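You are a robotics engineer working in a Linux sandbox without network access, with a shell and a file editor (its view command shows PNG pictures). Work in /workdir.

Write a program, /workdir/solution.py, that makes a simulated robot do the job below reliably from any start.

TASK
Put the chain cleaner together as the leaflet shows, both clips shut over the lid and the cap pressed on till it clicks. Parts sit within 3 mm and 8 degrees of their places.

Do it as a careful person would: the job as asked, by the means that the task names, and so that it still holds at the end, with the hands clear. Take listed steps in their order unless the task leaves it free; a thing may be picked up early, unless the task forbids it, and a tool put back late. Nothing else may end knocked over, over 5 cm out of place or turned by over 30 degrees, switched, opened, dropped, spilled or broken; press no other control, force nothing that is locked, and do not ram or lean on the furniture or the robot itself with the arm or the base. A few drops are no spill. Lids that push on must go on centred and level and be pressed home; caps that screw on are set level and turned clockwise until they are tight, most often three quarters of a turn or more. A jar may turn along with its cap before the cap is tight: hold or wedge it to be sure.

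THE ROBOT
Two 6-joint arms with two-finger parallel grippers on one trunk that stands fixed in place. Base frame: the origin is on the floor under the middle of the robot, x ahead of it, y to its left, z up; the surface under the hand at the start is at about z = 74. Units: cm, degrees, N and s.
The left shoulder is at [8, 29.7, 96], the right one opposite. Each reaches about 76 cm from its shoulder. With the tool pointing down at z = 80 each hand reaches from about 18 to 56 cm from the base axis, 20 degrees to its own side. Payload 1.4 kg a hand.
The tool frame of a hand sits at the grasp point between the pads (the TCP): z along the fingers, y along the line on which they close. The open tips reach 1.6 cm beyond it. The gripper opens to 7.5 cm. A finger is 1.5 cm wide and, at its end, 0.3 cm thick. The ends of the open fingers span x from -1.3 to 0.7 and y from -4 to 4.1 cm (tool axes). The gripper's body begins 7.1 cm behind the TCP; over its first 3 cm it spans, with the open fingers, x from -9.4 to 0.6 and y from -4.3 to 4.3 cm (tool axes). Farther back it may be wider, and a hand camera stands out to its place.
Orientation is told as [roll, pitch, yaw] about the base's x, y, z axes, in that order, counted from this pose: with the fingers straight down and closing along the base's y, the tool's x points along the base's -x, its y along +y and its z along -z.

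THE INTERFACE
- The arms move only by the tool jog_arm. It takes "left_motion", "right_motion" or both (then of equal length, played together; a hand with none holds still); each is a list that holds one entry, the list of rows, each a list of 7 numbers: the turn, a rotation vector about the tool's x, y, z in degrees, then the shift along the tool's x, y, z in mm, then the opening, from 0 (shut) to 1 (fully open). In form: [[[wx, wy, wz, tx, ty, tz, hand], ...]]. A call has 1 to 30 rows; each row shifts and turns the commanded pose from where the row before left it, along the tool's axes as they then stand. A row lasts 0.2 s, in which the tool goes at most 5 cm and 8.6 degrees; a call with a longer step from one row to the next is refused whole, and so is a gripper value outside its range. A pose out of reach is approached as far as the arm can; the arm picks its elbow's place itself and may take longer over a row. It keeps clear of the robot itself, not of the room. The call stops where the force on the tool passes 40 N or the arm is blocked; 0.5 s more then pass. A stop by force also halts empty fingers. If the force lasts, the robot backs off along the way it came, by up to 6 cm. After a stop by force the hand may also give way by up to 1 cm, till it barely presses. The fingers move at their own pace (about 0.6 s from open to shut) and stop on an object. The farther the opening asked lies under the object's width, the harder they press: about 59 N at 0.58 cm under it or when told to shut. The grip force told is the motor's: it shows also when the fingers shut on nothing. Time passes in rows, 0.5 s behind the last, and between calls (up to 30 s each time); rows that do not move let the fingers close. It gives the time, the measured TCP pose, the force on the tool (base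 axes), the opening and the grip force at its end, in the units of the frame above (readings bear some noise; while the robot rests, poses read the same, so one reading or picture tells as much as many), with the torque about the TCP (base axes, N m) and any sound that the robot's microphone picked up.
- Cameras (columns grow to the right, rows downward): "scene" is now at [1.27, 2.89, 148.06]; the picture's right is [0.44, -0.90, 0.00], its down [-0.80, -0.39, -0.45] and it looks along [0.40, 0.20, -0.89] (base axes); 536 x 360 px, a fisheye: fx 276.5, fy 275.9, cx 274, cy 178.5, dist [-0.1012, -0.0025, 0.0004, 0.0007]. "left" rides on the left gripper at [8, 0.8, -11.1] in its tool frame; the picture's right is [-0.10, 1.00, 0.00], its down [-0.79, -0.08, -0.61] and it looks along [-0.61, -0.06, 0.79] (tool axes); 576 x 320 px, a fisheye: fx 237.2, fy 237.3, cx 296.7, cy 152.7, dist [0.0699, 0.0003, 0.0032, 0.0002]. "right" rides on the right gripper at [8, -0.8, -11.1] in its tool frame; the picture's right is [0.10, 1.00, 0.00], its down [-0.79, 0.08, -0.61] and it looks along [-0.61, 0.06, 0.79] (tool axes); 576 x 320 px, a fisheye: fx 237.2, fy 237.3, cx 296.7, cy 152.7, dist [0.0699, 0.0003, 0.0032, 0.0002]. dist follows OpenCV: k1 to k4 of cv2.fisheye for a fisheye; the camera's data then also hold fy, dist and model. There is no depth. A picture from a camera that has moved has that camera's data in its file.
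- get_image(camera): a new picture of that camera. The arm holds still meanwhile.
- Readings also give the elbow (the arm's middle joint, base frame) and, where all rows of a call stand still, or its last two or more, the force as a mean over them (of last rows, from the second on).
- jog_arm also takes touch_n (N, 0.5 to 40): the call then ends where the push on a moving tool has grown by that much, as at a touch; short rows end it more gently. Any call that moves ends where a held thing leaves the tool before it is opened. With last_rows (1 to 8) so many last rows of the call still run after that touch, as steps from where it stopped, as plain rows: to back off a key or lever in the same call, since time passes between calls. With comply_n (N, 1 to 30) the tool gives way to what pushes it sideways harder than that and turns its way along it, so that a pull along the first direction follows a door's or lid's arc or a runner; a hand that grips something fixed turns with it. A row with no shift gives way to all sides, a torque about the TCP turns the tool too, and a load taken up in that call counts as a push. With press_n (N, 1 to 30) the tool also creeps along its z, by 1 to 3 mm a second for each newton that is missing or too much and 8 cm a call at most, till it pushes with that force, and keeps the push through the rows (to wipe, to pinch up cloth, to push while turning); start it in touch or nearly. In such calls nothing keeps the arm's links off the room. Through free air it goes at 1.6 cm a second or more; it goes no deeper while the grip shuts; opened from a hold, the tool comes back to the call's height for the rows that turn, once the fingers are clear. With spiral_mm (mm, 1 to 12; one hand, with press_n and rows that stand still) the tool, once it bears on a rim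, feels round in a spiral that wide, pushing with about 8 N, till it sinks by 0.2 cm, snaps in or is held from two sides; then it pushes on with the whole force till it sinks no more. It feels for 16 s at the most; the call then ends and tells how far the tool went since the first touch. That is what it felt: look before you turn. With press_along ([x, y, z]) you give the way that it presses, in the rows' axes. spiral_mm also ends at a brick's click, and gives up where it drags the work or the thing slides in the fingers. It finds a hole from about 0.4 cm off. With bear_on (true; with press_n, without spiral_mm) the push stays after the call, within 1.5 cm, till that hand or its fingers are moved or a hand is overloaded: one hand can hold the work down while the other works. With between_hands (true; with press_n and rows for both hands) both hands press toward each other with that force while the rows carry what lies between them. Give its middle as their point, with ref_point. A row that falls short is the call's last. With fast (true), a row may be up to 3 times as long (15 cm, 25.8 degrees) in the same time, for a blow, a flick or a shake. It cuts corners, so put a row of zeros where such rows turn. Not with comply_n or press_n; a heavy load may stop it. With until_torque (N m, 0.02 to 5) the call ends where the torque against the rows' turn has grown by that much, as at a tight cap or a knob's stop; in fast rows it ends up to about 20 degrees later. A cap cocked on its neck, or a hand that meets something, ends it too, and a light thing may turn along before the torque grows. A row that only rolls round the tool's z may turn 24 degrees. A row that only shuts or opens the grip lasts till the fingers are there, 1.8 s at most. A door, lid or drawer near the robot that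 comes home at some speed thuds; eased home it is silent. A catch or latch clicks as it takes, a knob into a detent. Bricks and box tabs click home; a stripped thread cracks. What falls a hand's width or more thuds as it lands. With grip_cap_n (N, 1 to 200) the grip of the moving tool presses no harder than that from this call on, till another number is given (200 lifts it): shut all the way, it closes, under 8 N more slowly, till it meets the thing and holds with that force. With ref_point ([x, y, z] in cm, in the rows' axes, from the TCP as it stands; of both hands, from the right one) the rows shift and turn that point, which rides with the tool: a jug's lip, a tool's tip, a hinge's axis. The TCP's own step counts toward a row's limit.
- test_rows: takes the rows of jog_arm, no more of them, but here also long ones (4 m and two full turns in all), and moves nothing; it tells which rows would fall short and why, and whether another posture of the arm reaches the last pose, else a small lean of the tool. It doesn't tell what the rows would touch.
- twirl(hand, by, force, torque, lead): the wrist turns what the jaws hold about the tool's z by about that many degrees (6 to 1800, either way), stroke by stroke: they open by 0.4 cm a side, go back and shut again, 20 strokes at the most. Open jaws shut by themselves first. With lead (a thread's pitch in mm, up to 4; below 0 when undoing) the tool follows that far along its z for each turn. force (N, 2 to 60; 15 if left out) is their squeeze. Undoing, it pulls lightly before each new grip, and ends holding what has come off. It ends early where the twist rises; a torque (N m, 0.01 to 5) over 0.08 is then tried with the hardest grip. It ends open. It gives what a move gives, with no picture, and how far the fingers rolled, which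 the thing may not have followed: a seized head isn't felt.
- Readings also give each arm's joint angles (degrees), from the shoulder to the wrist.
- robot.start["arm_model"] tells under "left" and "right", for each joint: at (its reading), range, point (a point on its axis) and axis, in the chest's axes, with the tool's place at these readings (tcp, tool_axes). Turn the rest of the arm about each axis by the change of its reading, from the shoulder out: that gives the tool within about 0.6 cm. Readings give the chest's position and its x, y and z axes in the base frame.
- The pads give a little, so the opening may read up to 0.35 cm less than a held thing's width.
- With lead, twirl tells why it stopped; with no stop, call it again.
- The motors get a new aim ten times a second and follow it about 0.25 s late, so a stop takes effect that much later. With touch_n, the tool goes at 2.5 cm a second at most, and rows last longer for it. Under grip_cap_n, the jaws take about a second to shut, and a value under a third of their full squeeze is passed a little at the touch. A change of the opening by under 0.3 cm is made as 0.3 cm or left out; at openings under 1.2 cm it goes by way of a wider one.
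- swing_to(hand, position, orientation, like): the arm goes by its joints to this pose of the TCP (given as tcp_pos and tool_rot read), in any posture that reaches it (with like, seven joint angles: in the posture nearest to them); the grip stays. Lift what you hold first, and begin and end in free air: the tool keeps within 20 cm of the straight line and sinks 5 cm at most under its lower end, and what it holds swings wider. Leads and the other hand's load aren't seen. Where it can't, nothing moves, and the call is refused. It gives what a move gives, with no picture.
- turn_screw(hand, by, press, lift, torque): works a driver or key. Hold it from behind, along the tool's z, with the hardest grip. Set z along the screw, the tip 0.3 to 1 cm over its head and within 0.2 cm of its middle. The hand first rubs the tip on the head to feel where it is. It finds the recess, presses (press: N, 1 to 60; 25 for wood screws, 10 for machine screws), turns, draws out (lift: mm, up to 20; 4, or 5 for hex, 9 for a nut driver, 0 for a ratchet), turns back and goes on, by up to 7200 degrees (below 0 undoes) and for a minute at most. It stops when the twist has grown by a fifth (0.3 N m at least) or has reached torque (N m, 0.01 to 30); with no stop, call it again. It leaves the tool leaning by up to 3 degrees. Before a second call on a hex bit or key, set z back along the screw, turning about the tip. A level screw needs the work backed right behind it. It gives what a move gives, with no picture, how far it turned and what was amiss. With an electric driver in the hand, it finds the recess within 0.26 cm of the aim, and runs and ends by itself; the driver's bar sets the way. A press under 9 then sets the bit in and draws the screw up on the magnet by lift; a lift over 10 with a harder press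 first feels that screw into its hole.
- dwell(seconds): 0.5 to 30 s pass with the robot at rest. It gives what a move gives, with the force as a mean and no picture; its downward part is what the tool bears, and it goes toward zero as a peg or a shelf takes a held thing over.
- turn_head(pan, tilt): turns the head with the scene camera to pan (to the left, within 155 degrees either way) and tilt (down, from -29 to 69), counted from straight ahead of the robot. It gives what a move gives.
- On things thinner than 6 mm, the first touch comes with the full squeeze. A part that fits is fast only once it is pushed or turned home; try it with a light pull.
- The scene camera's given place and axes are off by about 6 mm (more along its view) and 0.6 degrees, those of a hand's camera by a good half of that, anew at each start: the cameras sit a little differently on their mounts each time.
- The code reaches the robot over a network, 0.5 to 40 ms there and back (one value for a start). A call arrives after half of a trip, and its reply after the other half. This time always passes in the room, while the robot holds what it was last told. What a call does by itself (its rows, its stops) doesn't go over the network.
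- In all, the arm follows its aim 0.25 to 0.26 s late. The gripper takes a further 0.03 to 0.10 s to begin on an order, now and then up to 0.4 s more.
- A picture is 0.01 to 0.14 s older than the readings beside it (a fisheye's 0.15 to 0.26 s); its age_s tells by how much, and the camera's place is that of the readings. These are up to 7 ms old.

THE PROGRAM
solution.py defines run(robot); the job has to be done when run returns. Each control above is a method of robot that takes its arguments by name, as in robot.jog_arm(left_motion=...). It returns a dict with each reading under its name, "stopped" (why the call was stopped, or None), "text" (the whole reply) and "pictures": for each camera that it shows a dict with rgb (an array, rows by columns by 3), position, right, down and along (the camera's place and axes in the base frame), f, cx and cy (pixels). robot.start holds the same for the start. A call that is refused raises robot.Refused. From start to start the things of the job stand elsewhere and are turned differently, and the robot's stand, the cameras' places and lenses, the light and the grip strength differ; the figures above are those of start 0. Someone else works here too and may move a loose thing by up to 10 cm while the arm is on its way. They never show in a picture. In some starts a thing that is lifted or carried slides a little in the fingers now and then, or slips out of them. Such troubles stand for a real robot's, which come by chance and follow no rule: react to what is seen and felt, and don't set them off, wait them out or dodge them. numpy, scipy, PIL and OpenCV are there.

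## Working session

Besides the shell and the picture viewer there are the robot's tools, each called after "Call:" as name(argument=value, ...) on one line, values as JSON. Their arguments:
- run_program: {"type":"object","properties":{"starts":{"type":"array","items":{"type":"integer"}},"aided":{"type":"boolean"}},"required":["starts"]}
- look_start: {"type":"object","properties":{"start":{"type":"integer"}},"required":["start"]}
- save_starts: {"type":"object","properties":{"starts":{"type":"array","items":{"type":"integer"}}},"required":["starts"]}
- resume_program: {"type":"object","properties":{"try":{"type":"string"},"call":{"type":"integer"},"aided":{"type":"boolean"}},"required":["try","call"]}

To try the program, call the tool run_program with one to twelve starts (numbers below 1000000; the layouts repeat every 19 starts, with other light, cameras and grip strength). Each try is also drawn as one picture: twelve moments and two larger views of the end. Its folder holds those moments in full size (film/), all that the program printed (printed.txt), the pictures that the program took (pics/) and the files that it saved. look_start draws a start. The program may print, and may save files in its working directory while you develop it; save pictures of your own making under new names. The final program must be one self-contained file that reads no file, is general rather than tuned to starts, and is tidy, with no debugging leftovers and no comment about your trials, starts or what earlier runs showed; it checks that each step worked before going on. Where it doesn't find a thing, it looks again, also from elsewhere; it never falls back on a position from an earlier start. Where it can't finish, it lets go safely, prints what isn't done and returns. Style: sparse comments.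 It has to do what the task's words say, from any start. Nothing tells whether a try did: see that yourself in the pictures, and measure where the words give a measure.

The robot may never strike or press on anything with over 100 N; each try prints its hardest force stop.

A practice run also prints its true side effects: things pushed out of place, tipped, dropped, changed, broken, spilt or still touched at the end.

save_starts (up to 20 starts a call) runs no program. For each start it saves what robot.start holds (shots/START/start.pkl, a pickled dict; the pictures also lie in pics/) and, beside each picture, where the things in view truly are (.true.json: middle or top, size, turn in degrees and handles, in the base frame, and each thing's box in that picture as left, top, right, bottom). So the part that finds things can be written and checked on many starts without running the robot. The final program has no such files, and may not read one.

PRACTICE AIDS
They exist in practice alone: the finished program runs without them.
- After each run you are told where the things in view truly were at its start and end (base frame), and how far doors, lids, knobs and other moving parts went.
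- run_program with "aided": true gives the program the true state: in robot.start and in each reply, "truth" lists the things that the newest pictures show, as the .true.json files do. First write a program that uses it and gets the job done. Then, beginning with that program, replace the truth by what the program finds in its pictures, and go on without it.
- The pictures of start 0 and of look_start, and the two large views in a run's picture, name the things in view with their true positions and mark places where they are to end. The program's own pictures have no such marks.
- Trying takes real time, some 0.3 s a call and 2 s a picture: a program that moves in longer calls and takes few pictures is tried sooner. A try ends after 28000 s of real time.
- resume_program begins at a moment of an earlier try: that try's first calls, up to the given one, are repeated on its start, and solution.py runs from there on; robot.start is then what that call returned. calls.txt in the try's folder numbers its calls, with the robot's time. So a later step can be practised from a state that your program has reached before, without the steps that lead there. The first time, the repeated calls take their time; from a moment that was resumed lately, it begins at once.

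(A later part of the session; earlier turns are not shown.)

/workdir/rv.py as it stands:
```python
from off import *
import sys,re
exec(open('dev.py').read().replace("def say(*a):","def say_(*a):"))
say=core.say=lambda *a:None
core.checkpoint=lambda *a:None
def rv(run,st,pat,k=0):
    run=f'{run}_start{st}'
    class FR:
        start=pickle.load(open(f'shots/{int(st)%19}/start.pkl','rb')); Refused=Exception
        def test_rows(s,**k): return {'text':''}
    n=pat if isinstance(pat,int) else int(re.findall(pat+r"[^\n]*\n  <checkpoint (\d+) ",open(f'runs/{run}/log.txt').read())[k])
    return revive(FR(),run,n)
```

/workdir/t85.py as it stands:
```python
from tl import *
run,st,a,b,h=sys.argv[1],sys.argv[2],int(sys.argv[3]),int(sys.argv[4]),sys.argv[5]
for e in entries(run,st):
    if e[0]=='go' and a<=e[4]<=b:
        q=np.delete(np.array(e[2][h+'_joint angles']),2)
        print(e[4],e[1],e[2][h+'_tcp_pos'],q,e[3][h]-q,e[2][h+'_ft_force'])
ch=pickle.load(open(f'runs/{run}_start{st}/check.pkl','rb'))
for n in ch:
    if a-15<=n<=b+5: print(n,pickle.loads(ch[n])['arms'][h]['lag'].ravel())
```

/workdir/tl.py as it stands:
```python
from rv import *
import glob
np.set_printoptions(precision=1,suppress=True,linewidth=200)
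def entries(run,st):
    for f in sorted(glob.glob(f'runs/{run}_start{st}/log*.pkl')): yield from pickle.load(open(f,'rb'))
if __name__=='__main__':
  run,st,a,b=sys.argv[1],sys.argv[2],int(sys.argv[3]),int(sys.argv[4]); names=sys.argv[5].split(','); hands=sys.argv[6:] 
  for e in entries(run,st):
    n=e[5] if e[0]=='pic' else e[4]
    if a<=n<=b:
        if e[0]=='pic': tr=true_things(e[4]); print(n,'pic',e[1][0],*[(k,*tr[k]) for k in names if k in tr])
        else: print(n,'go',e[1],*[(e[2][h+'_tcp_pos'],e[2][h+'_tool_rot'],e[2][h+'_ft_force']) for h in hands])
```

```bash
cd /workdir && export OMP_NUM_THREADS=1 OPENBLAS_NUM_THREADS=1; grep -n "sponge" runs/052_start124/log.txt | head -12 | cut -c1-170; python tl.py 052 124 190 226 sponge left | cut -c1-200; python t85.py 052 124 205 272 left | cut -c1-170
```

```text
18:      identify sponge [42.8 -3.9] 42 0.65 1.55 
19:      identify sponge [42.4 -2.9] 175 0.59 1.26 
20:      identify sponge [43.  -3.8] 100 0.57 1.32 
31:      identify sponge [42.9 -4.7] 50 0.83 1.72 
114:STEP fit ('sponge',) 0
117:      [192] l sponge 0.93 cap 0.90 err [15.5 -1.3  0. ] 0.4
118:      [194] l sponge 0.91 cap 0.96 err [15.4 -0.9  0. ] 0.4
119:      [196] l sponge 0.91 cap 0.96 err [15.1 -0.7  0. ] 0.4
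120:    took sponge width 2.4 8.5
121:      [198] l sponge 0.71 err [15.  -0.4 -0. ] 0.3
122:      [200] l sponge 0.77 err [15.5 -0.5  0.2] 0.3
124:      [202] l sponge 0.92 tub 0.80 rel.err [ 0.7  0.5 -0.9] -0.0 true [-2.9  1.7 75.5] y0 t1
190 go jog_arm ([40.8, -2.27, 85.82], [3.1, -0.1, 36.1], [-11.2, 10.1, -1.5])
191 go jog_arm ([41.97, -3.79, 83.65], [2.8, -0.4, 51.4], [-4.6, 3.6, -2.0])
192 pic l ('sponge', array([41.6, -4.2, 76.7]), 53.0, 0)
193 go jog_arm ([41.91, -3.72, 81.36], [2.8, -0.4, 51.8], [0.2, -0.4, -1.3])
194 pic l ('sponge', array([41.6, -4.2, 76.7]), 53.0, 0)
195 go jog_arm ([42.01, -3.84, 79.84], [2.6, -0.4, 51.8], [5.5, -4.3, 0.3])
196 pic l ('sponge', array([41.6, -4.2, 76.7]), 53.0, 0)
197 go jog_arm ([42.02, -3.85, 79.86], [2.6, -0.4, 51.8], [7.4, -5.6, 0.4])
198 pic l ('sponge', array([41.7, -4.3, 76.7]), 53.0, 0)
199 go jog_arm ([42.03, -3.83, 82.96], [2.3, -0.4, 51.8], [5.6, -4.6, 0.6])
200 pic l ('sponge', array([41.7, -4.3, 79.8]), 53.0, 0)
201 go jog_arm ([40.1, 17.92, 87.79], [0.8, 1.9, -21.1], [-1.9, 0.7, -1.8])
202 pic l ('sponge', array([40. , 17.7, 84.6]), -20.0, 1)
204 go jog_arm ([40.1, 17.92, 87.8], [0.8, 1.9, -21.1], [-2.0, 1.2, -2.6])
205 go jog_arm ([40.1, 17.92, 87.8], [0.8, 1.9, -21.1], [-2.0, 0.9, -1.4])
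207 pic l ('sponge', array([40. , 17.7, 84.6]), -20.0, 1)
208 pic r ('sponge', array([40. , 17.7, 84.6]), -20.0, 1)
209 go jog_arm ([40.63, 17.57, 85.21], [0.8, 3.3, -21.0], [-2.8, 0.8, -1.5])
210 pic l ('sponge', array([40.5, 17.3, 82. ]), -20.0, 1)
211 pic r ('sponge', array([40.5, 17.3, 82. ]), -20.0, 1)
212 go jog_arm ([40.64, 17.63, 84.69], [0.8, 3.8, -20.9], [-2.6, 1.2, 3.0])
213 pic l ('sponge', array([40.4, 17.4, 81.5]), -20.0, 1)
214 pic r ('sponge', array([40.4, 17.4, 81.5]), -20.0, 1)
215 go jog_arm ([40.75, 17.58, 84.7], [0.9, 4.6, -20.6], [-1.3, 0.5, 4.1])
216 go jog_arm ([40.72, 17.56, 84.69], [0.9, 4.7, -20.3], [0.6, -0.2, 5.6])
217 go jog_arm ([40.72, 17.56, 84.69], [0.9, 4.7, -20.3], [-1.4, -0.1, 5.3])
218 go jog_arm ([40.69, 17.53, 84.66], [1.0, 4.8, -20.4], [0.0, 0.5, 6.1])
219 go jog_arm ([40.67, 17.58, 84.57], [1.0, 4.9, -20.5], [-1.5, 0.0, 5.1])
220 go jog_arm ([40.62, 17.53, 84.48], [1.0, 5.1, -20.3], [-3.6, 0.4, 4.0])
221 go jog_arm ([40.6, 17.62, 84.4], [0.9, 5.3, -20.6], [-5.7, 0.5, 4.8])
222 go jog_arm ([40.61, 17.62, 84.39], [0.9, 5.4, -20.5], [-5.0, 1.1, 4.9])
223 pic l ('sponge', array([40.4, 17.3, 81.5]), -20.0, 0)
224 pic r ('sponge', array([40.4, 17.3, 81.5]), -20.0, 0)
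225 go jog_arm ([40.78, 17.56, 84.45], [0.9, 7.2, -20.5], [7.5, -1.9, 6.2])
226 go jog_arm ([40.44, 17.67, 83.75], [0.9, 8.7, -20.6], [3.5, -1.8, 3.9])
205 jog_arm [40.1, 17.92, 87.8] [20.  34.3 83.5 64.1 90.8 -1.1] [ 0.  -0.3 -0.3  0.  -0.2  0.3] [-2.0, 0.9, -1.4]
209 jog_arm [40.63, 17.57, 85.21] [20.2 38.8 82.6 61.9 90.8 -0.8] [ 0.  -0.2  0.  -0.  -0.1 -0.1] [-2.8, 0.8, -1.5]
212 jog_arm [40.64, 17.63, 84.69] [20.2 39.5 82.7 61.5 90.9 -0.8] [ 0.   0.7  0.3 -0.6 -0.2 -0.1] [-2.6, 1.2, 3.0]
215 jog_arm [40.75, 17.58, 84.7] [20.1 40.7 80.8 63.1 90.9 -0.4] [ 0.1  1.   0.5 -2.2 -0.2  0.2] [-1.3, 0.5, 4.1]
216 jog_arm [40.72, 17.56, 84.69] [20.2 40.7 80.9 63.1 90.9 -0.1] [ 0.   1.4  0.4 -1.2 -0.2  0.2] [0.6, -0.2, 5.6]
217 jog_arm [40.72, 17.56, 84.69] [20.2 40.7 80.8 63.1 90.9 -0.2] [ 0.   1.4  0.5 -1.4 -0.2  0.3] [-1.4, -0.1, 5.3]
218 jog_arm [40.69, 17.53, 84.66] [20.2 40.8 80.8 63.1 91.  -0.1] [ 0.   1.5  0.5 -1.4 -0.3  0.2] [0.0, 0.5, 6.1]
219 jog_arm [40.67, 17.58, 84.57] [20.2 40.9 80.8 63.2 91.  -0.3] [ 0.   1.5  0.5 -1.6 -0.3  0. ] [-1.5, 0.0, 5.1]
220 jog_arm [40.62, 17.53, 84.48] [20.2 41.1 80.8 63.2 91.   0. ] [ 0.   1.4  0.5 -1.7 -0.3 -0. ] [-3.6, 0.4, 4.0]
221 jog_arm [40.6, 17.62, 84.4] [20.2 41.3 80.8 63.3 90.9 -0.5] [ 0.   1.3  0.5 -1.8 -0.2  0.1] [-5.7, 0.5, 4.8]
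222 jog_arm [40.61, 17.62, 84.39] [20.1 41.4 80.6 63.4 90.9 -0.3] [ 0.1  1.3  0.7 -1.9 -0.2  0.2] [-5.0, 1.1, 4.9]
225 jog_arm [40.78, 17.56, 84.45] [20.2 43.5 77.3 66.3 90.9 -0.3] [ 0.   0.8  1.5 -2.6 -0.2  0.2] [7.5, -1.9, 6.2]
226 jog_arm [40.44, 17.67, 83.75] [20.2 44.8 77.2 66.7 91.  -0.4] [ 0.   0.5  1.6 -2.  -0.3  0.3] [3.5, -1.8, 3.9]
227 jog_arm [40.49, 17.68, 83.74] [20.1 44.8 77.2 66.6 90.9 -0.4] [ 0.1  0.5  0.4 -2.  -0.2  0.3] [2.3, -0.1, 4.1]
228 jog_arm [40.46, 17.63, 83.74] [20.2 44.8 77.2 66.6 91.  -0.2] [ 0.   0.5  0.4 -2.  -0.3  0.1] [1.5, -0.6, 3.5]
229 jog_arm [40.48, 17.67, 83.74] [20.1 44.8 77.2 66.6 90.9 -0.4] [ 0.1  0.5  0.4 -2.  -0.2 -0. ] [4.6, -1.5, 3.9]
230 jog_arm [40.47, 17.66, 83.74] [20.2 44.9 77.1 66.7 91.  -0.4] [ 0.   0.4  0.6 -2.1 -0.3  0.2] [-3.4, 0.9, 3.3]
231 jog_arm [40.46, 17.67, 83.74] [20.2 44.8 77.2 66.6 91.  -0.4] [ 0.   0.5  0.5 -1.7 -0.3  0.2] [0.1, -0.3, 2.8]
232 jog_arm [40.45, 17.64, 83.74] [20.2 44.8 77.2 66.6 91.  -0.3] [ 0.   0.5  0.5 -1.8 -0.3  0.1] [-0.5, -0.1, 2.7]
233 jog_arm [40.47, 17.66, 83.73] [20.2 44.8 77.2 66.6 91.  -0.5] [ 0.   0.5  0.5 -1.8 -0.3  0. ] [0.2, 0.3, 3.9]
234 jog_arm [40.46, 17.66, 83.74] [20.2 44.8 77.2 66.6 91.  -0.5] [ 0.   0.5  0.5 -1.8 -0.3  0.1] [0.4, -0.2, 2.7]
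235 jog_arm [40.47, 17.66, 83.74] [20.2 44.8 77.2 66.6 91.  -0.5] [ 0.   0.5  0.5 -1.8 -0.3  0.1] [0.1, 0.3, 2.2]
236 jog_arm [40.46, 17.63, 83.74] [20.2 44.9 77.1 66.7 91.  -0.4] [ 0.   0.4  0.6 -2.1 -0.3  0.1] [-3.7, 1.2, 4.0]
237 jog_arm [40.48, 17.68, 83.74] [20.2 44.8 77.2 66.6 90.9 -0.7] [ 0.   0.5  0.5 -1.7 -0.2  0.1] [0.8, 0.1, 3.6]
238 jog_arm [40.47, 17.66, 83.73] [20.2 44.8 77.2 66.6 90.9 -0.5] [ 0.   0.5  0.6 -2.  -0.2  0.1] [0.6, 0.5, 4.1]
239 jog_arm [40.47, 17.64, 83.74] [20.2 44.8 77.2 66.6 90.9 -0.5] [ 0.   0.5  0.6 -1.8 -0.2  0.1] [1.7, -0.7, 3.2]
240 jog_arm [40.23, 17.79, 83.59] [20.1 44.8 77.7 66.6 90.9 -0.8] [ 0.1  0.5  0.1 -2.  -0.2  0.2] [-2.1, 0.7, 2.3]
245 jog_arm [41.01, 17.44, 84.07] [20.2 59.5 54.1 86.5 90.9 -1. ] [ 0.1 -0.   0.5  0.2 -0.2  0.2] [-0.8, 0.4, 0.7]
248 jog_arm [40.92, 17.48, 84.0] [20.2 57.9 56.7 84.5 90.9 -1. ] [ 0.1  1.6  0.5 -0.8 -0.2  0.2] [3.2, -1.1, 4.3]
249 jog_arm [40.54, 17.61, 83.67] [20.2 60.1 54.6 87.  90.8 -0.8] [ 0.1  0.6  1.1 -3.3 -0.1  0. ] [7.9, -3.3, 5.2]
250 jog_arm [40.22, 17.74, 83.55] [20.2 60.1 55.3 87.  90.8 -1. ] [ 0.1  0.6  0.5 -2.8 -0.1  0.2] [5.2, -1.9, 3.0]
251 jog_arm [40.21, 17.7, 83.56] [20.2 60.1 55.3 87.1 90.8 -1. ] [ 0.1  0.6  0.5 -2.9 -0.1  0.2] [4.3, -0.8, 2.7]
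252 jog_arm [40.22, 17.73, 83.56] [20.2 60.1 55.3 87.1 90.8 -1.3] [ 0.1  0.6  0.5 -2.9 -0.1  0.2] [2.7, -1.2, 4.0]
253 jog_arm [40.21, 17.71, 83.56] [20.2 60.1 55.3 87.1 90.8 -1.3] [ 0.1  0.6  0.5 -2.9 -0.1  0.2] [2.5, -0.8, 4.4]
254 jog_arm [40.21, 17.7, 83.56] [20.3 60.1 55.2 87.1 90.8 -1.5] [-0.   0.6  0.6 -2.9 -0.1  0.3] [1.5, 0.3, 3.5]
255 jog_arm [40.23, 17.74, 83.54] [20.2 60.  55.4 87.  90.7 -1.5] [ 0.1  0.7  0.4 -2.7  0.   0.3] [7.7, -3.7, 4.6]
256 jog_arm [40.24, 17.76, 83.55] [20.2 60.1 55.3 87.1 90.7 -1.5] [ 0.1  0.6  0.5 -3.   0.   0.4] [3.1, -1.5, 5.3]
257 jog_arm [40.21, 17.69, 83.55] [20.3 60.1 55.3 87.1 90.8 -1.1] [-0.   0.6  0.5 -2.9 -0.1  0.2] [3.5, -2.1, 4.4]
258 jog_arm [40.21, 17.69, 83.55] [20.3 60.1 55.3 87.1 90.8 -1.3] [-0.   0.6  0.5 -2.9 -0.1  0.1] [3.0, -0.7, 2.9]
259 jog_arm [40.23, 17.75, 83.55] [20.2 60.1 55.3 87.1 90.7 -1.6] [ 0.1  0.6  0.5 -2.9  0.   0.3] [2.0, -1.2, 4.4]
260 jog_arm [40.22, 17.74, 83.56] [20.2 60.1 55.2 87.1 90.8 -1.4] [ 0.1  0.6  0.6 -2.9 -0.1  0.4] [1.5, -1.4, 2.2]
261 jog_arm [40.2, 17.69, 83.55] [20.3 60.1 55.3 87.1 90.8 -1. ] [-0.   0.6  0.5 -2.8 -0.1  0.1] [2.8, -1.4, 3.2]
262 jog_arm [40.23, 17.74, 83.55] [20.2 60.1 55.2 87.1 90.7 -1.3] [ 0.1  0.6  0.6 -2.9  0.   0.2] [1.1, -1.8, 3.2]
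263 jog_arm [40.21, 17.7, 83.55] [20.2 60.1 55.2 87.1 90.8 -1.2] [ 0.1  0.6  0.6 -2.8 -0.1  0.3] [0.5, 0.3, 2.5]
264 jog_arm [40.23, 17.72, 83.56] [20.2 60.2 55.1 87.2 90.8 -1.4] [ 0.1  0.5  0.7 -2.9 -0.1  0.4] [-3.5, 1.4, 3.3]
269 swing_to [40.19, 17.74, 83.6] [20.2 60.1 55.2 87.3 90.8 -1.5] [ 0.1  0.6  0.6 -3.  -0.1  0.5] [0.5, 0.7, -0.2]
270 swing_to [40.19, 17.74, 83.6] [20.2 60.1 55.2 87.3 90.8 -1.5] [ 0.1  0.1 -0.1 -0.1 -0.   0.1] [-0.1, 0.3, -0.4]
271 swing_to [40.18, 17.74, 83.6] [20.2 60.1 55.2 87.3 90.8 -1.5] [ 0.1  0.1 -0.1 -0.1 -0.   0.1] [1.2, -0.2, 0.2]
272 swing_to [40.18, 17.74, 83.6] [20.2 60.1 55.2 87.3 90.8 -1.5] [ 0.1  0.  -0.  -0.  -0.   0. ] [1.7, 0.0, 0.0]
200 [-0.4 -1.6 -1.1 -1.2 -1.  -0.9  0.5  1.1  1.1  1.   1.1  1. ]
268 [-0.4 -1.4 -0.6 -2.  -1.  -0.7  0.5  2.2  1.5  1.   1.   1.2]
270 [-0.4 -1.4 -0.6 -2.  -1.  -0.7  0.5  2.2  1.5  1.   1.   1.2]
272 [-0.4 -1.4 -0.6 -2.  -1.  -0.7  0.5  2.2  1.5  1.   1.   1.2]
274 [-0.4 -1.4 -0.6 -2.  -1.  -0.7  0.5  2.2  1.5  1.   1.   1.2]
276 [-0.4 -1.4 -0.6 -2.  -1.  -0.7  0.5  2.2  1.5  1.   1.   1.2]
```

View /workdir/runs/052_start124/film.png

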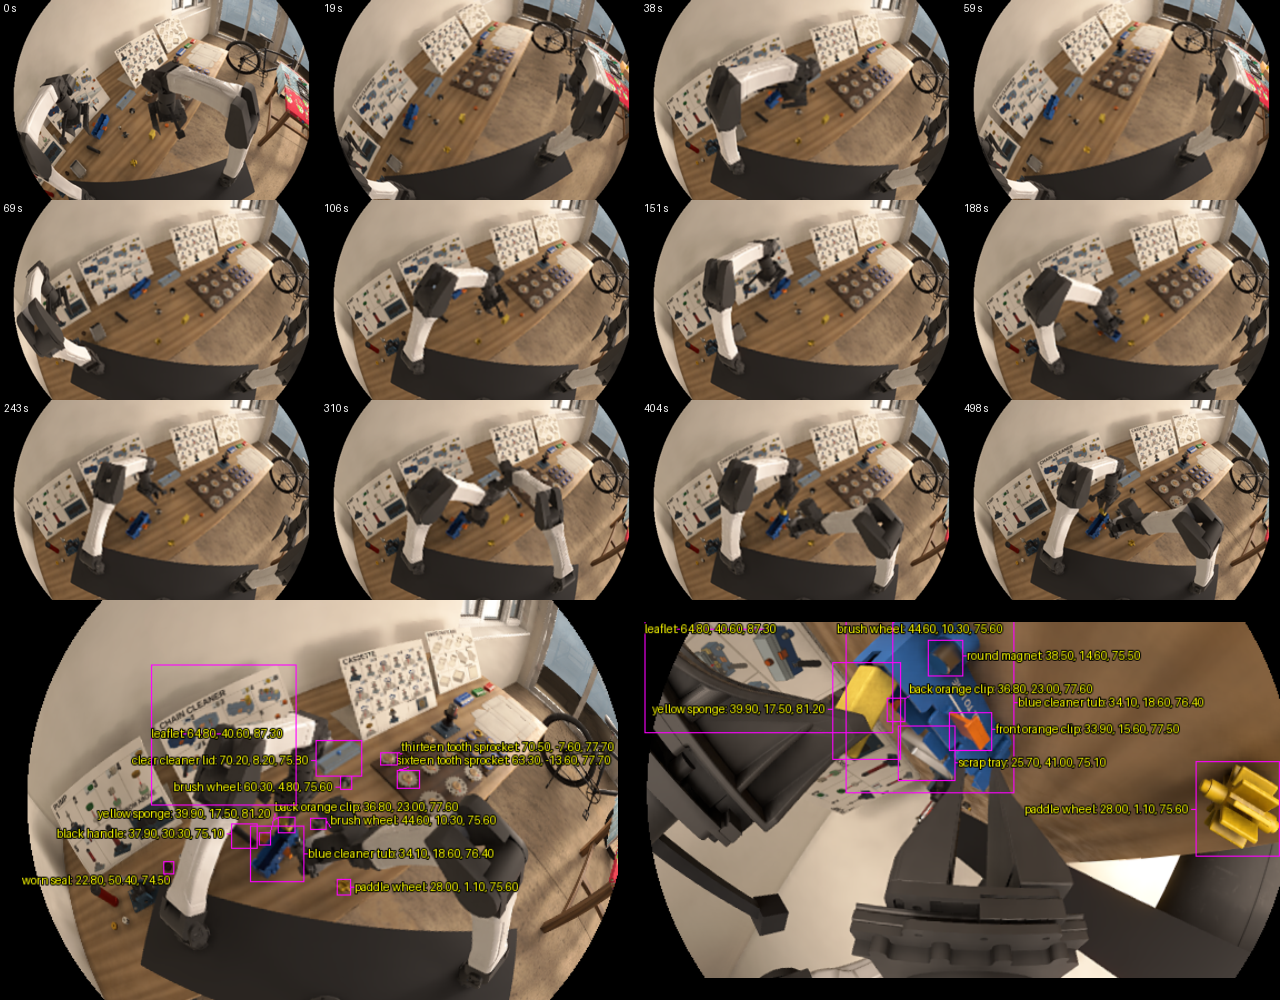

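```bash
cd /workdir && grep -v "stops so far\|checkpoint\|identify\|view" runs/052_start124/log.txt | sed -n 1,75p | cut -c1-170
```

```text
    calibrate right [89. 90. 90. 90. 90. 90.] [-5.  -1.9  0.3]
    calibrate left [88. 52. 88. 88. 19. 14.] [-1.5 -0.6 -4. ]
STEP prepare () 0
      [19] l
      [37] l
      [39] l tub 0.00 magnet 0.85 err [-53.8   6.5   0. ] -0.5
      MOVED brush 1 0.39 0.55
      [41] l tub 0.10 brush 1 0.82 paddle 0.00 err [-54.2   6.8  -0. ] -0.3
STEP fit ('magnet',) 0
  move paddle left 0.1 [29.  1.] -30
      [50] l paddle 0.79 err [10.4 -2.   0.5] 0.3
      [52] l paddle 0.77 err [10.3 -2.1  0.5] 0.4
      [54] l paddle 0.60 err [10.4 -2.   0.5] 0.4
    took paddle width 1.95 20.1
      [57] l paddle 0.70 err [11.  -2.1  0.7] 0.6
      [59] l paddle 0.73 err [10.7 -2.6  0.1] 0.7
      [61] l paddle 0.63 err [11.3 -2.1  1.4] -0.0
    set down 0.14 0.3 0.12
      [66] l paddle 0.76 err [10.6 -2.9  0.5] 0.3
  move tub left 0.1 [34.  13.5] 60
      [70] l tub 0.00 magnet 0.89 err [-53.6   5.6  -0. ] -0.6
  FAILED the tub has moved
STEP fit ('magnet',) 1
  move tub left 0.5 [34.  13.5] 60
      [75] l tub 0.81 err [12.9  0.6 -0. ] 0.3
      [77] l tub 0.81 err [13.2  0.5 -0. ] 0.2
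      [79] l tub 0.75 err [13.7  0.4 -0. ] 0.1
    took tub width 4.38 20.8
      [82] l tub 0.68 err [13.5  0.2 -0.1] 0.3
      [84] l tub 0.70 err [13.7  0.5 -0.2] 0.3
      [86] l tub 0.78 err [10.8 -4.4  0.2] 0.3
    set down 0.03 0.2 0.12
      [91] l tub 0.87 err [10.8 -3.7  0. ] -0.4
  move tub left 0.3 [35.6 19.2] -20
      [94] l tub 0.89 err [11.1 -3.1  0. ] -0.3
      [96] l tub 0.92 err [11.4 -2.7  0. ] -0.3
      [98] l tub 0.93 err [11.3 -2.8  0. ] -0.3
    took tub width 4.38 18.3
      [100] l tub 0.95 err [11.6 -2.8  0.3] -0.2
      [102] l tub 0.94 err [10.5 -3.2  0.3] -0.2
      [105] l tub 0.57 err [11.7 -2.2  0.2] 0.2
    set down -0.03 0.3 0.12
      [110] l tub 0.64 handle 0.90 err [11.3 -1.7 -0. ] -0.1
      [112] l magnet 0.79 tub 0.86 brush 2 0.79 err [12.4 -1.8  0. ] 0.0
      [114] l magnet 0.73 tub 0.87 brush 2 0.80 err [12.3 -1.9  0. ] 0.0
      [116] l magnet 0.79 tub 0.85 brush 2 0.70 err [12.1 -2.   0. ] 0.0
    took magnet width 1.44 50.1
      [121] l magnet 0.85 err [12.6 -2.   0.3] 0.0
      [123] l magnet 0.88 err [11.  -2.7  0.8] 0.0
      [126] l magnet 0.84 tub 0.86 rel.err [0.3 0.3 0.6] 0.0 true [-2.4 -6.  53.5] y84 t1
      route right -4.5 31 4.1
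      [136] l magnet 0.88 tub 0.88 rel.err [0.4 0.3 0.8] -0.0 true [-2.4 -6.  53.5] y84 t1
      [137] r magnet 0.58 tub 0.70 rel.err [ 0.6  0.5 -0.3] -0.7 true [-2.4 -6.  53.5] y84 t1
      [139] l magnet 0.78 tub 0.84 rel.err [ 0.6 -0.5  0.2] -0.7 true [-0.5 -5.3 30.5] y84 t0
      [140] r magnet 0.12 tub 0.70 rel.err [ 0.6 -0.5  0.1] -0.7 true [-0.5 -5.3 30.5] y84 t0
      [142] l tub 0.51 err [12.8 -0.1 -0. ] 0.7
      [143] r magnet 0.43 tub 0.70 rel.err [0.7 0.  0.3] -0.6 true [ 4.7  0.9 16.5] y84 t0
      [147] l tub 0.49 err [12.8 -0.2 -0. ] 0.7
      [148] r magnet 0.47 tub 0.70 rel.err [ 0.1 -0.4 -0. ] -0.6 true [ 1.6  0.8 12.5] y86 t0
    HOP magnet 0 0 [0. 0. 0.] [ 0.4 -0.3  1.7] -0.0
    HOP magnet 1 1 [-0.2  0.2  0. ] [-0.2  0.6  3. ] -0.2
      [154] l tub 0.53 err [12.8 -0.2 -0. ] 0.6
      [155] r magnet 0.46 tub 0.71 rel.err [ 0.1 -0.4  0. ] -0.6 true [ 1.6  0.8 13.5] y88 t0
    HOP magnet 2 1 [-0.3 -0.2  0. ] [-0.3  0.   3. ] -0.1
    HOP magnet 3 2 [-0.2 -0.5  0. ] [-0.3 -1.3  3. ] -0.2
      [163] l tub 0.53 err [12.8 -0.3 -0. ] 0.6
      [164] r magnet 0.38 tub 0.72 rel.err [ 0.3 -0.  -0.5] -0.5 true [ 2.2 -1.1 15.5] y88 t1
    HOP magnet 4 4 [-0.3 -0.2  0. ] [-0.7  1.4  3. ] -0.2
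    HOP magnet 5 1 [-0.3 -0.2  0. ] [-1.4 -0.5  3. ] -5.7
      [173] l tub 0.49 err [12.  -1.1 -0. ] 0.5
      [174] r magnet 0.31 tub 0.74 rel.err [ 0.  -0.3 -0.8] -0.4 true [-0.3  0.1  5.5] y88 t1
    IN? -5.7
    DOWN 0 0.48 2.12 [-0.1, -0.5, -0.7]
      [176] l tub 0.47 err [12.4 -0.2  0. ] 0.6
      [177] r tub 0.63 err [12.3 -0.1  0. ] 0.6
```

```bash
cd /workdir && cat src/g_world.py
```

```text
# ---------------------------------------------------------------- what is where

KINDS = {"tub": "tub", "magnet": "magnet", "sponge": "sponge", "brush 1": "brush", "paddle": "paddle",
         "brush 2": "brush", "handle": "handle", "lid": "lid", "cap": "cap"}
REST = {"brush": 1.65, "paddle": 1.65}
FALLEN = {"sponge": [shift(z=0.94) @ turn(y=90) @ shift(z=-2.69), shift(z=1.76) @ turn(x=90) @ shift(z=-2.69)],
          "brush": [shift(z=1.77) @ turn(x=46), shift(z=1.77) @ turn(x=-46)]}
FALLEN["paddle"] = FALLEN["brush"]
PROPPED = TABLE + 0.5
PERIOD = {"tub": 360, "handle": 360, "magnet": 0, "cap": 0}
PLAY = np.array([0.12, 0.1, 0.1, 0.2, 0.15, 0.15])


def spread(x, y, z, roll, pitch, yaw):
    return np.r_[x, y, z, np.radians([roll, pitch, yaw])]


def clip_pose(side, angle):
    return shift(HINGE[0], side * HINGE[1], HINGE[2]) @ turn(z=90 - 90 * side) @ turn(x=-angle)


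class Thing:
    def __init__(self, name, kind):
        self.name, self.kind, self.parent, self.T = name, kind, None, None
        self.last, self.sought = None, 0  # where it was lost, and how often it has been sought since
        self.pads = self.width = self.gripped = None
        self.rests = [shift(z=REST.get(kind, 0.0))]
        self.shape(MODELS[kind])

    def shape(self, solids):
        self.solids = [(solid, np.eye(4)) for solid in solids]

    def on_table(self, x, y, yaw):
        return shift(x, y, TABLE) @ turn(z=yaw) @ self.rests[0]

    def leans(self):
        return self.kind == "lid" and self.parent is None and self.T[2, 3] > PROPPED

    def cloud(self):
        return np.concatenate([apply(local, solid.cloud) for solid, local in self.solids])


class World:
    """Kalman filter over the errors of arms and cameras and the poses of the things."""

    def __init__(self, arms):
        self.arms, self.things = arms, {name: Thing(name, kind) for name, kind in KINDS.items()}
        self.mounts, self.wood, self.latest, self.clips, self.calibrated = {}, {}, {}, {}, set()
        lens = np.array([0.004, 0.002, 0.6, 0.6])
        blocks = {("mount", "scene"): spread(0.6, 0.6, 0.9, 0.6, 0.6, 0.6), ("lens", "scene"): lens}
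        for hand in HANDS:
            blocks["arm", hand] = np.r_[[2.0] * 6, 0.1, 0.15, 0.5, 0.08, 0.03, 0.03, 0.06, 0.06, 0.05]
            blocks["play", hand], blocks["lens", hand] = PLAY, lens
            blocks["base", hand] = spread(0.3, 0.3, 0.3, 0.4, 0.6, 0.2)
            blocks["mount", hand] = spread(0.35, 0.35, 0.5, 0.4, 0.4, 0.4)
        blocks.update({name: np.zeros(6) for name in self.things})
        ends = np.cumsum([len(b) for b in blocks.values()])
        self.slot = {key: slice(end - len(b), end) for (key, b), end in zip(blocks.items(), ends)}
        self.P = np.diag(np.concatenate(list(blocks.values())) ** 2)
        self.x = np.zeros(len(self.P))
        for hand in HANDS:
            self.x[self.slot["arm", hand]][9:] = (-0.35, -0.05, -0.03, -0.15, -0.17, -0.1)
        self.set_clips({1: 80, -1: 80})

    def set_clips(self, angles):
        self.clips.update(angles)
        self.things["tub"].solids[1:] = [(MODELS["clip"][0], clip_pose(s, a)) for s, a in self.clips.items()]

    def factors(self, hand, q, lag):
        return np.c_[np.eye(6), np.diag(self.arms[hand].kin.gravity(q))[:, 1:4], np.diag(lag.clip(-2.5, 2.5))]

    def joint_error(self, hand, q, lag, x=None):
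        x = self.x if x is None else x
        return self.factors(hand, q, lag) @ x[self.slot["arm", hand]] + x[self.slot["play", hand]]

    def base(self, hand, x=None):
        foot = shift(*self.arms[hand].kin.foot, 92)
        return foot @ twist((self.x if x is None else x)[self.slot["base", hand]]) @ inv(foot), foot

    def frame(self, name, x=None):
        """Pose of a hand or a thing, and how the state moves it."""
        x = self.x if x is None else x
        if name is None:
            return np.eye(4), np.zeros((6, len(x)))
        if name in self.things:
            thing = self.things[name]
            if thing.T is None:
                raise Moved(f"the {name} is not where it was")
            T, J = self.frame(thing.parent, x)
            T = T @ thing.T @ twist(x[self.slot[name]])
            J[:, self.slot[name]] = adjoint(T)
            return T, J
        arm = self.arms[name]
        A = self.factors(name, arm.q, arm.aim - arm.q)
        q = arm.q + A @ x[self.slot["arm", name]] + x[self.slot["play", name]]
        base, foot = self.base(name, x)
        J = np.zeros((6, len(x)))
        J[:, self.slot["play", name]] = arm.kin.jacobian(q, np.zeros(3))
        J[:, self.slot["arm", name]] = J[:, self.slot["play", name]] @ A
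        J[:, self.slot["base", name]] = adjoint(foot)
        return base @ arm.kin.forward(q), J

    def pose(self, name):
        return self.frame(name)[0]

    def known(self, name):
        return name not in self.things or self.things[name].T is not None and self.known(self.things[name].parent)

    def root(self, name):
        """The hand or the loose thing that a thing rides with."""
        while name in self.things and self.things[name].parent is not None:
            name = self.things[name].parent
        return name

    def assembly(self, name):
        """The solids of a thing and of all that is fitted to it, with their poses in its frame."""
        fitted = [(child, thing) for child, thing in self.things.items() if thing.parent == name]
        return self.things[name].solids + [(solid, thing.T @ T) for child, thing in fitted for solid, T in self.assembly(child)]

    def cloud(self, name):
        return np.concatenate([apply(local, solid.cloud) for solid, local in self.assembly(name)])

    def camera(self, picture, x=None):
        x = self.x if x is None else x
        name = picture.camera
        T, J = self.frame(None if name == "scene" else name, x)
        T = T @ (picture.given if name == "scene" else self.mounts[name]) @ twist(x[self.slot["mount", name]])
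        J[:, self.slot["mount", name]] = adjoint(T)
        picture.lens = x[self.slot["lens", name]]
        return T, J

    def picture(self, camera, data):
        picture = Picture(data, self.wood.get(camera))
        picture.camera, self.latest[camera] = camera, picture
        if picture.wood is not None:
            self.wood.setdefault(camera, picture.wood)
        if camera in HANDS and camera not in self.mounts:
            self.mounts[camera] = inv(self.arms[camera].kin.forward(self.arms[camera].q)) @ picture.given
        if camera in HANDS and camera not in self.calibrated and self.arms[camera].width > 3:
            self.calibrate(picture)
        return picture

    def fade(self, key, keep, sigma):
        s = self.slot[key]
        self.x[s] *= keep
        self.P[s] *= keep[:, None]
        self.P[:, s] *= keep
        self.P[s, s] += np.diag(sigma ** 2)

    def arm_moved(self, hand, travel, steered):
        keep = np.exp(-0.07 * np.minimum(steered, 1) - travel / 15)
        self.fade(("play", hand), keep, PLAY * np.sqrt(1 - keep ** 2))

    def loosen(self, name, sigma, axes=np.eye(4)):
        A = adjoint(axes) * sigma
        self.P[self.slot[name], self.slot[name]] += A @ A.T

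    def put(self, name, parent, T, sigma):
        self.things[name].parent, self.things[name].T = parent, T
        self.fade(name, np.zeros(6), sigma)

    def hand_over(self, name, parent, symmetry=np.eye(4)):
        """Lets a thing ride with another parent, from where it is now."""
        (T, J), (B, JB) = self.frame(name), self.frame(parent)
        T = T @ symmetry
        F = np.eye(len(self.x))
        F[self.slot[name]] = adjoint(inv(T)) @ (J - JB)
        self.P = F @ self.P @ F.T
        self.things[name].parent, self.things[name].T = parent, inv(B) @ T

    def bodies(self, x=None):
        """Every solid whose place is known: owner, solid, pose and Jacobian."""
        out = []
        for name, thing in self.things.items():
            if self.known(name):
                T, J = self.frame(name, x)
                out += [(name, solid, T @ local, J) for solid, local in thing.solids]
        for hand, arm in self.arms.items():
            T, J = self.frame(hand, x)
            out += [(hand, MODELS[part][0], T @ shift(y=side * arm.width / 2), J)
                    for part, side in (("finger+", 1), ("finger-", -1), ("palm", 0))]
        return out

    @staticmethod
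    def visible(picture, camera, bodies, k, creases=True):
        """Edge points of body k in view: place, outward direction, whether against another colour."""
        _, solid, T, _ = bodies[k]
        eye = camera[:3, 3]
        p, out, outline = solid.edges(apply(inv(T), eye), creases and solid.colour in ("blue", "grey"))
        spacing = 0.17 * picture.focal[0] / np.linalg.norm(apply(T, solid.centre) - eye)
        keep = picture.shows(picture.project(apply(inv(camera) @ T, p)))
        keep &= np.arange(len(p)) % max(1, int(2 / spacing)) == 0
        p, out, outline = p[keep], out[keep], outline[keep]
        gap = 0.17 * 2 / spacing
        rays = np.concatenate([apply(T, p + d * out) - eye for d in (0, gap, -gap)])
        hidden, same = np.zeros(len(p), bool), np.zeros(len(p), bool)
        for j, (_, other, B, _) in enumerate(bodies):
            t = other.hit(apply(inv(B), eye), rays @ B[:3, :3]).reshape(3, -1)
            hidden |= (t[0] < 1) | (t[1] < 0.98) | ((t[2] < 0.98) & (j != k))
            if other.colour == solid.colour or other.colour in SHINY and solid.colour in SHINY:
                same |= np.isfinite(t[1])
        hidden |= same & (solid.colour not in ("blue", "grey", "yellow") or not creases)
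        return p[~hidden], out[~hidden], (outline & ~same)[~hidden]

    @staticmethod
    def image_of(picture, T, p, out):
        uv = picture.project(apply(T, p))
        return uv, unit(picture.project(apply(T, p + 0.01 * out)) - uv)

    @staticmethod
    def match(picture, camera, mine, others, window, on_wood=False):
        """Slides the silhouette of some bodies over the colours. Gives score, shift and share in view."""
        corners = np.concatenate([picture.project(apply(inv(camera) @ T, solid.corners)) for _, solid, T, _ in mine])
        low, high = corners.min(0), corners.max(0)
        if (high < 0).any() or (low > picture.size).any() or (high - low).max() > 600:
            return 0.0, np.zeros(2), 0.0
        step = max(0.7, np.sqrt(np.prod(high - low + 1) / 1100))
        n = int(np.ceil(window / step))
        wide = np.dstack(np.meshgrid(*[np.arange(a - (n + 4) * step, b + (n + 5) * step, step) for a, b in zip(low, high)]))
        grid = wide[n:len(wide) - n, n:wide.shape[1] - n]
        rays = picture.ray(grid.reshape(-1, 2)) @ camera[:3, :3].T
        depth = np.array([solid.hit(apply(inv(T), camera[:3, 3]), rays @ T[:3, :3]) for _, solid, T, _ in mine + others])
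        depth = depth.reshape(-1, *grid.shape[:2])
        whole, shown = np.isfinite(depth[:len(mine)]).any(0), picture.shows(grid)
        inside = [whole & shown & (depth.argmin(0) == k) for k in range(len(mine))]
        ring = ndimage.binary_dilation(whole, iterations=4) & ~ndimage.binary_dilation(whole) & shown
        for (_, solid, _, _), d in zip(others, depth[len(mine):]):
            if on_wood or solid.colour in (None, mine[0][1].colour):
                ring &= np.isinf(d)
        if np.sum(inside) < 8:
            return 0.0, np.zeros(2), 0.0

        def total(colour, mask):
            return cv2.matchTemplate(sample(picture.likeness(colour), wide), np.float32(mask), cv2.TM_CCORR)

        fill = sum(total(b[1].colour, mask) for b, mask in zip(mine, inside)) / np.sum(inside)
        around = total("wood" if on_wood else mine[0][1].colour, ring) / max(ring.sum(), 1)
        score = fill * (around if on_wood else 1 - around)
        d = np.mgrid[-n:n + 1, -n:n + 1]
        best = np.unravel_index((score * np.exp(-0.04 * (d * d).sum(0) / (n * n + 1))).argmax(), score.shape)
        return float(score[best]), (np.array(best[::-1]) - n) * step, np.sum(inside) / whole.sum()

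    def overlay(self, picture, name, x=None):
        """How well a thing matches the picture where it is thought to be."""
        bodies = self.bodies(x)
        return self.match(picture, self.camera(picture, x)[0], [b for b in bodies if b[0] == name], [b for b in bodies if b[0] != name], 0)

    def turn_blades(self, picture):
        """From the side the paddle shows single blades. Turns them as the picture has them."""
        T, camera, blades = self.pose("paddle"), self.camera(picture)[0], MODELS["blades"][0]
        if abs(unit(apply(inv(T), camera[:3, 3]))[1]) > 0.6:
            others = [b for b in self.bodies() if b[0] != "paddle"]
            phase = max(range(0, 36, 3), key=lambda a: self.match(picture, camera, [(None, blades, T @ turn(y=a), None)], others, 3)[0])
            self.things["paddle"].solids = [(blades, turn(y=phase))]

    def facing(self, picture):
        """From -1 to 1, how far a picture shows the tub's cup on the expected side and not opposite."""
        camera, T, vote = self.camera(picture)[0], self.pose("tub"), 0.0
        screens = [b[1:3] for b in self.bodies() if b[1] is not MODELS["tub"][0]] + [(MODELS["tub hull"][0], T)]
        for sign in (1, -1):
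            p = apply(T, lathe([(0.95, 0.3), (0.95, 0.7), (0.95, 1.1)], (*CUP, 0)) * (sign, sign, 1))
            uv = picture.project(apply(inv(camera), p))
            clear = picture.shows(uv)
            for solid, B in screens:
                clear &= np.isinf(solid.hit(apply(inv(B), camera[:3, 3]), (p - camera[:3, 3]) @ B[:3, :3]))
            vote += sign * np.mean(clear * (2 * sample(picture.likeness("blue"), uv) - 1))
        return np.clip(vote, -1, 1)

    def rows(self, picture, view, body, p, normal):
        """Image of edge points, and how the state moves them along their normals."""
        (camera, JC), (_, _, T, J) = view, body
        spot = apply(T, p)
        local = apply(inv(camera), spot)
        uv = picture.project(local)
        pull = np.stack([((picture.project(local + 1e-3 * e) - uv) * normal).sum(1) for e in np.eye(3)], 1) * 1e3
        pull = pull @ camera[:3, :3].T
        rows = np.c_[pull, np.cross(spot, pull)] @ (J - JC)
        for i, e in enumerate(np.eye(4), self.slot["lens", picture.camera].start):
            rows[:, i] = ((picture.project(local, picture.lens + 1e-3 * e) - uv) * normal).sum(1) * 1e3
        return uv, rows

    def calibrate(self, picture):
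        """Finds how a hand's camera sits on its mount, from the fingers in its picture."""
        hand, fits = picture.camera, []
        for depth in (-0.9, -0.45, 0, 0.45, 0.9, 1.35):
            start = self.x.copy()
            start[self.slot["mount", hand]][2] += depth
            start = self.fit(picture, [hand], start=start)[0]
            fits.append(self.fit(picture, [hand], False, start))
        x, P, share = max(fits, key=lambda fit: fit[2][hand] or 0)
        say("    calibrate", hand, np.round([f[2][hand] * 100 for f in fits]), 10 * x[self.slot["mount", hand]][:3])  #D
        if (share[hand] or 0) > 0.62:
            self.accept(x, P)
            self.calibrated.add(hand)

    def fit(self, picture, names, slide=True, start=None):
        """Fits the named things to a picture. Gives the new state, and each one's share of edges found
        (None where it is out of view)."""
        x, seen, offsets = self.x if start is None else start, {}, {}
        view, bodies = self.camera(picture, x), self.bodies(x)
        groups = {name: [k for k, b in enumerate(bodies) if b[0] == name and b[1].colour] for name in names}
        for name, which in groups.items():
            centre = np.tile(bodies[which[0]][1].centre, (2, 1))
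            rows = self.rows(picture, view, bodies[which[0]], centre, np.eye(2))[1]
            doubt = np.sqrt(np.diag(rows @ self.P @ rows.T).max())
            offsets[name] = np.zeros(2)
            if slide and doubt > 1.5:
                others = [b for b in bodies if b[0] != name]
                score, offset, _ = self.match(picture, view[0], [bodies[k] for k in which], others, min(3 * doubt + 2, 45))
                offsets[name] = offset * (score > 0.3)
        for n, reach in enumerate((5, 4, 3, 2, 1.5, 1.5)):
            view, bodies, found = self.camera(picture, x), self.bodies(x), {}
            for name, which in groups.items():
                parts = []
                for k in which:
                    if n in (0, 1, 3):
                        seen[k] = self.visible(picture, view[0], bodies, k, creases=n > 2)
                    p, out, outline = seen[k]
                    if len(p):
                        normal = self.image_of(picture, inv(view[0]) @ bodies[k][2], p, out)[1]
                        uv, rows = self.rows(picture, view, bodies[k], p, normal)
                        lead = offsets[name] * (n == 0)
                        miss, weight = picture.find_edges(uv + lead, normal, reach, bodies[k][1].colour, outline)
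                        parts.append((rows, miss + normal @ lead, weight, outline, normal, uv))
                if parts:
                    found[name] = [np.concatenate(column) for column in zip(*parts)]
            new, P = self.solve(x, found, reach, trust=n == 0)
            x, step = new, new - x
        share = dict.fromkeys(names)
        for name, (rows, miss, weight, outline, *_) in found.items():
            good = (weight > 0.2) & (np.abs(miss - rows @ step) < 1)
            if outline.sum() > 9:
                share[name] = good[outline].sum() / (outline.sum() + 3)
        self.found = found  #D
        return x, P, share

    def solve(self, x, found, reach, trust):
        step = np.zeros(len(x))
        for n in range(3):
            H, g = np.zeros_like(self.P), np.zeros(len(x))
            for rows, miss, weight, outline, normal, _ in found.values():
                if n or not trust:
                    weight = weight / (1 + ((miss - rows @ step) / (0.3 * reach)) ** 2) ** (1 + (n > 0))
                weight = weight * np.where(outline, 1, 0.5)
                weight = weight / (0.3 * reach) ** 2 / (1 + weight.sum() / 80)
                # Blur swells or shifts a whole outline; that must not pass for distance.
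                bias = np.c_[0.25 * outline, 0.1 * normal]
                B, R = bias * weight[:, None], rows * weight[:, None]
                R -= B @ np.linalg.solve(np.eye(3) + bias.T @ B, B.T @ rows)
                H += R.T @ rows
                g += R.T @ miss
            P = np.linalg.solve(np.eye(len(x)) + self.P @ H, self.P)
            step = self.x - x + P @ (g + H @ (x - self.x))
        return x + step, (P + P.T) / 2

    def accept(self, x, P):
        self.x, self.P = x.copy(), P
        for name, thing in self.things.items():
            if thing.T is not None:
                thing.T = thing.T @ twist(self.x[self.slot[name]])
            self.x[self.slot[name]] = 0
```

```bash
cd /workdir && export OMP_NUM_THREADS=1 OPENBLAS_NUM_THREADS=1; cat show.py | head -40; cat raw.py; python raw.py 052 124 2 211 
```

```text
from off import *
# show.py run start names scale calls...
run,n,names,sc=sys.argv[1],int(sys.argv[2]),sys.argv[3].split(','),float(sys.argv[4]); want=list(map(int,sys.argv[5:])); w=mkworld(n); ims=[]
names=[x.replace('_',' ') for x in names]; raw='raw' in names
for e in load(run,n):
    if e[0]=='pic' and e[5] in want:
        restore(w,e[6] if len(e)>6 else e[3],True); pic=w.picture(e[1],e[2]); cam=w.camera(pic)[0]; B=w.bodies()
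        im=cv2.resize((255*(e[2]['rgb'][...,::-1]/255.)**0.7).astype(np.uint8),None,fx=sc,fy=sc,interpolation=cv2.INTER_CUBIC)
        for k,b in enumerate(B):
            if b[0] in names and b[1].colour and not raw:
                p,o,ol=w.visible(pic,cam,B,k)
                for u,l in zip((pic.project(apply(inv(cam)@b[2],p))+.5)*sc-.5,ol): cv2.circle(im,(int(round(u[0])),int(round(u[1]))),1 if sc>3 else 0,(0,255,0) if l else (0,200,255),-1)
        pad=int(([x[1:] for x in names if x[0]=='+']+[22])[0])
        if w.known(names[0]):
            U=pic.project(apply(inv(cam)@w.pose(names[0]),w.things[names[0]].cloud() if names[0] in w.things else box(-1,1,-2,2,0,1.6)))
            a=(np.maximum(U.min(0)-pad,0)*sc).astype(int); b=((U.max(0)+pad)*sc).astype(int); im=im[a[1]:b[1],a[0]:b[0]]
        if im.size==0: continue
        if e[1]!='scene': im=cv2.rotate(im,cv2.ROTATE_180)
        im=np.ascontiguousarray(im); cv2.putText(im,str(e[5]),(2,12),0,.45,(0,0,255),1); ims.append(im)
H=max(i.shape[0] for i in ims); rows=[[]]
for i in ims:
    if sum(j.shape[1] for j in rows[-1])+i.shape[1]>1400 and rows[-1]: rows.append([])
    rows[-1].append(i)
rows=[np.hstack([np.pad(i,((0,max(j.shape[0] for j in r)-i.shape[0]+2),(0,2),(0,0))) for i in r]) for r in rows]; W=max(r.shape[1] for r in rows)
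cv2.imwrite('tmp/s.png',np.vstack([np.pad(r,((0,0),(0,W-r.shape[1]),(0,0))) for r in rows]))
from off import *
# raw.py run start scale calls... : whole pictures
run,n,sc=sys.argv[1],int(sys.argv[2]),float(sys.argv[3]); want=list(map(int,sys.argv[4:])); ims=[]
for e in load(run,n):
    if e[0]=='pic' and e[5] in want:
        im=cv2.resize((255*(e[2]['rgb'][...,::-1]/255.)**0.8).astype(np.uint8),(int(576*sc),int(320*sc)),interpolation=cv2.INTER_CUBIC)
        if e[1]!='scene': im=cv2.rotate(im,cv2.ROTATE_180)
        im=np.ascontiguousarray(im); cv2.putText(im,f'{e[5]} {e[1]}',(2,12),0,.45,(0,0,255),1); ims.append(im)
k=max(1,int(1400/ims[0].shape[1]))
while len(ims)%k and len(ims)>k: ims.append(ims[0]*0)
cv2.imwrite('tmp/s.png',np.vstack([np.hstack(ims[i:i+k]) for i in range(0,len(ims),k)]))
```

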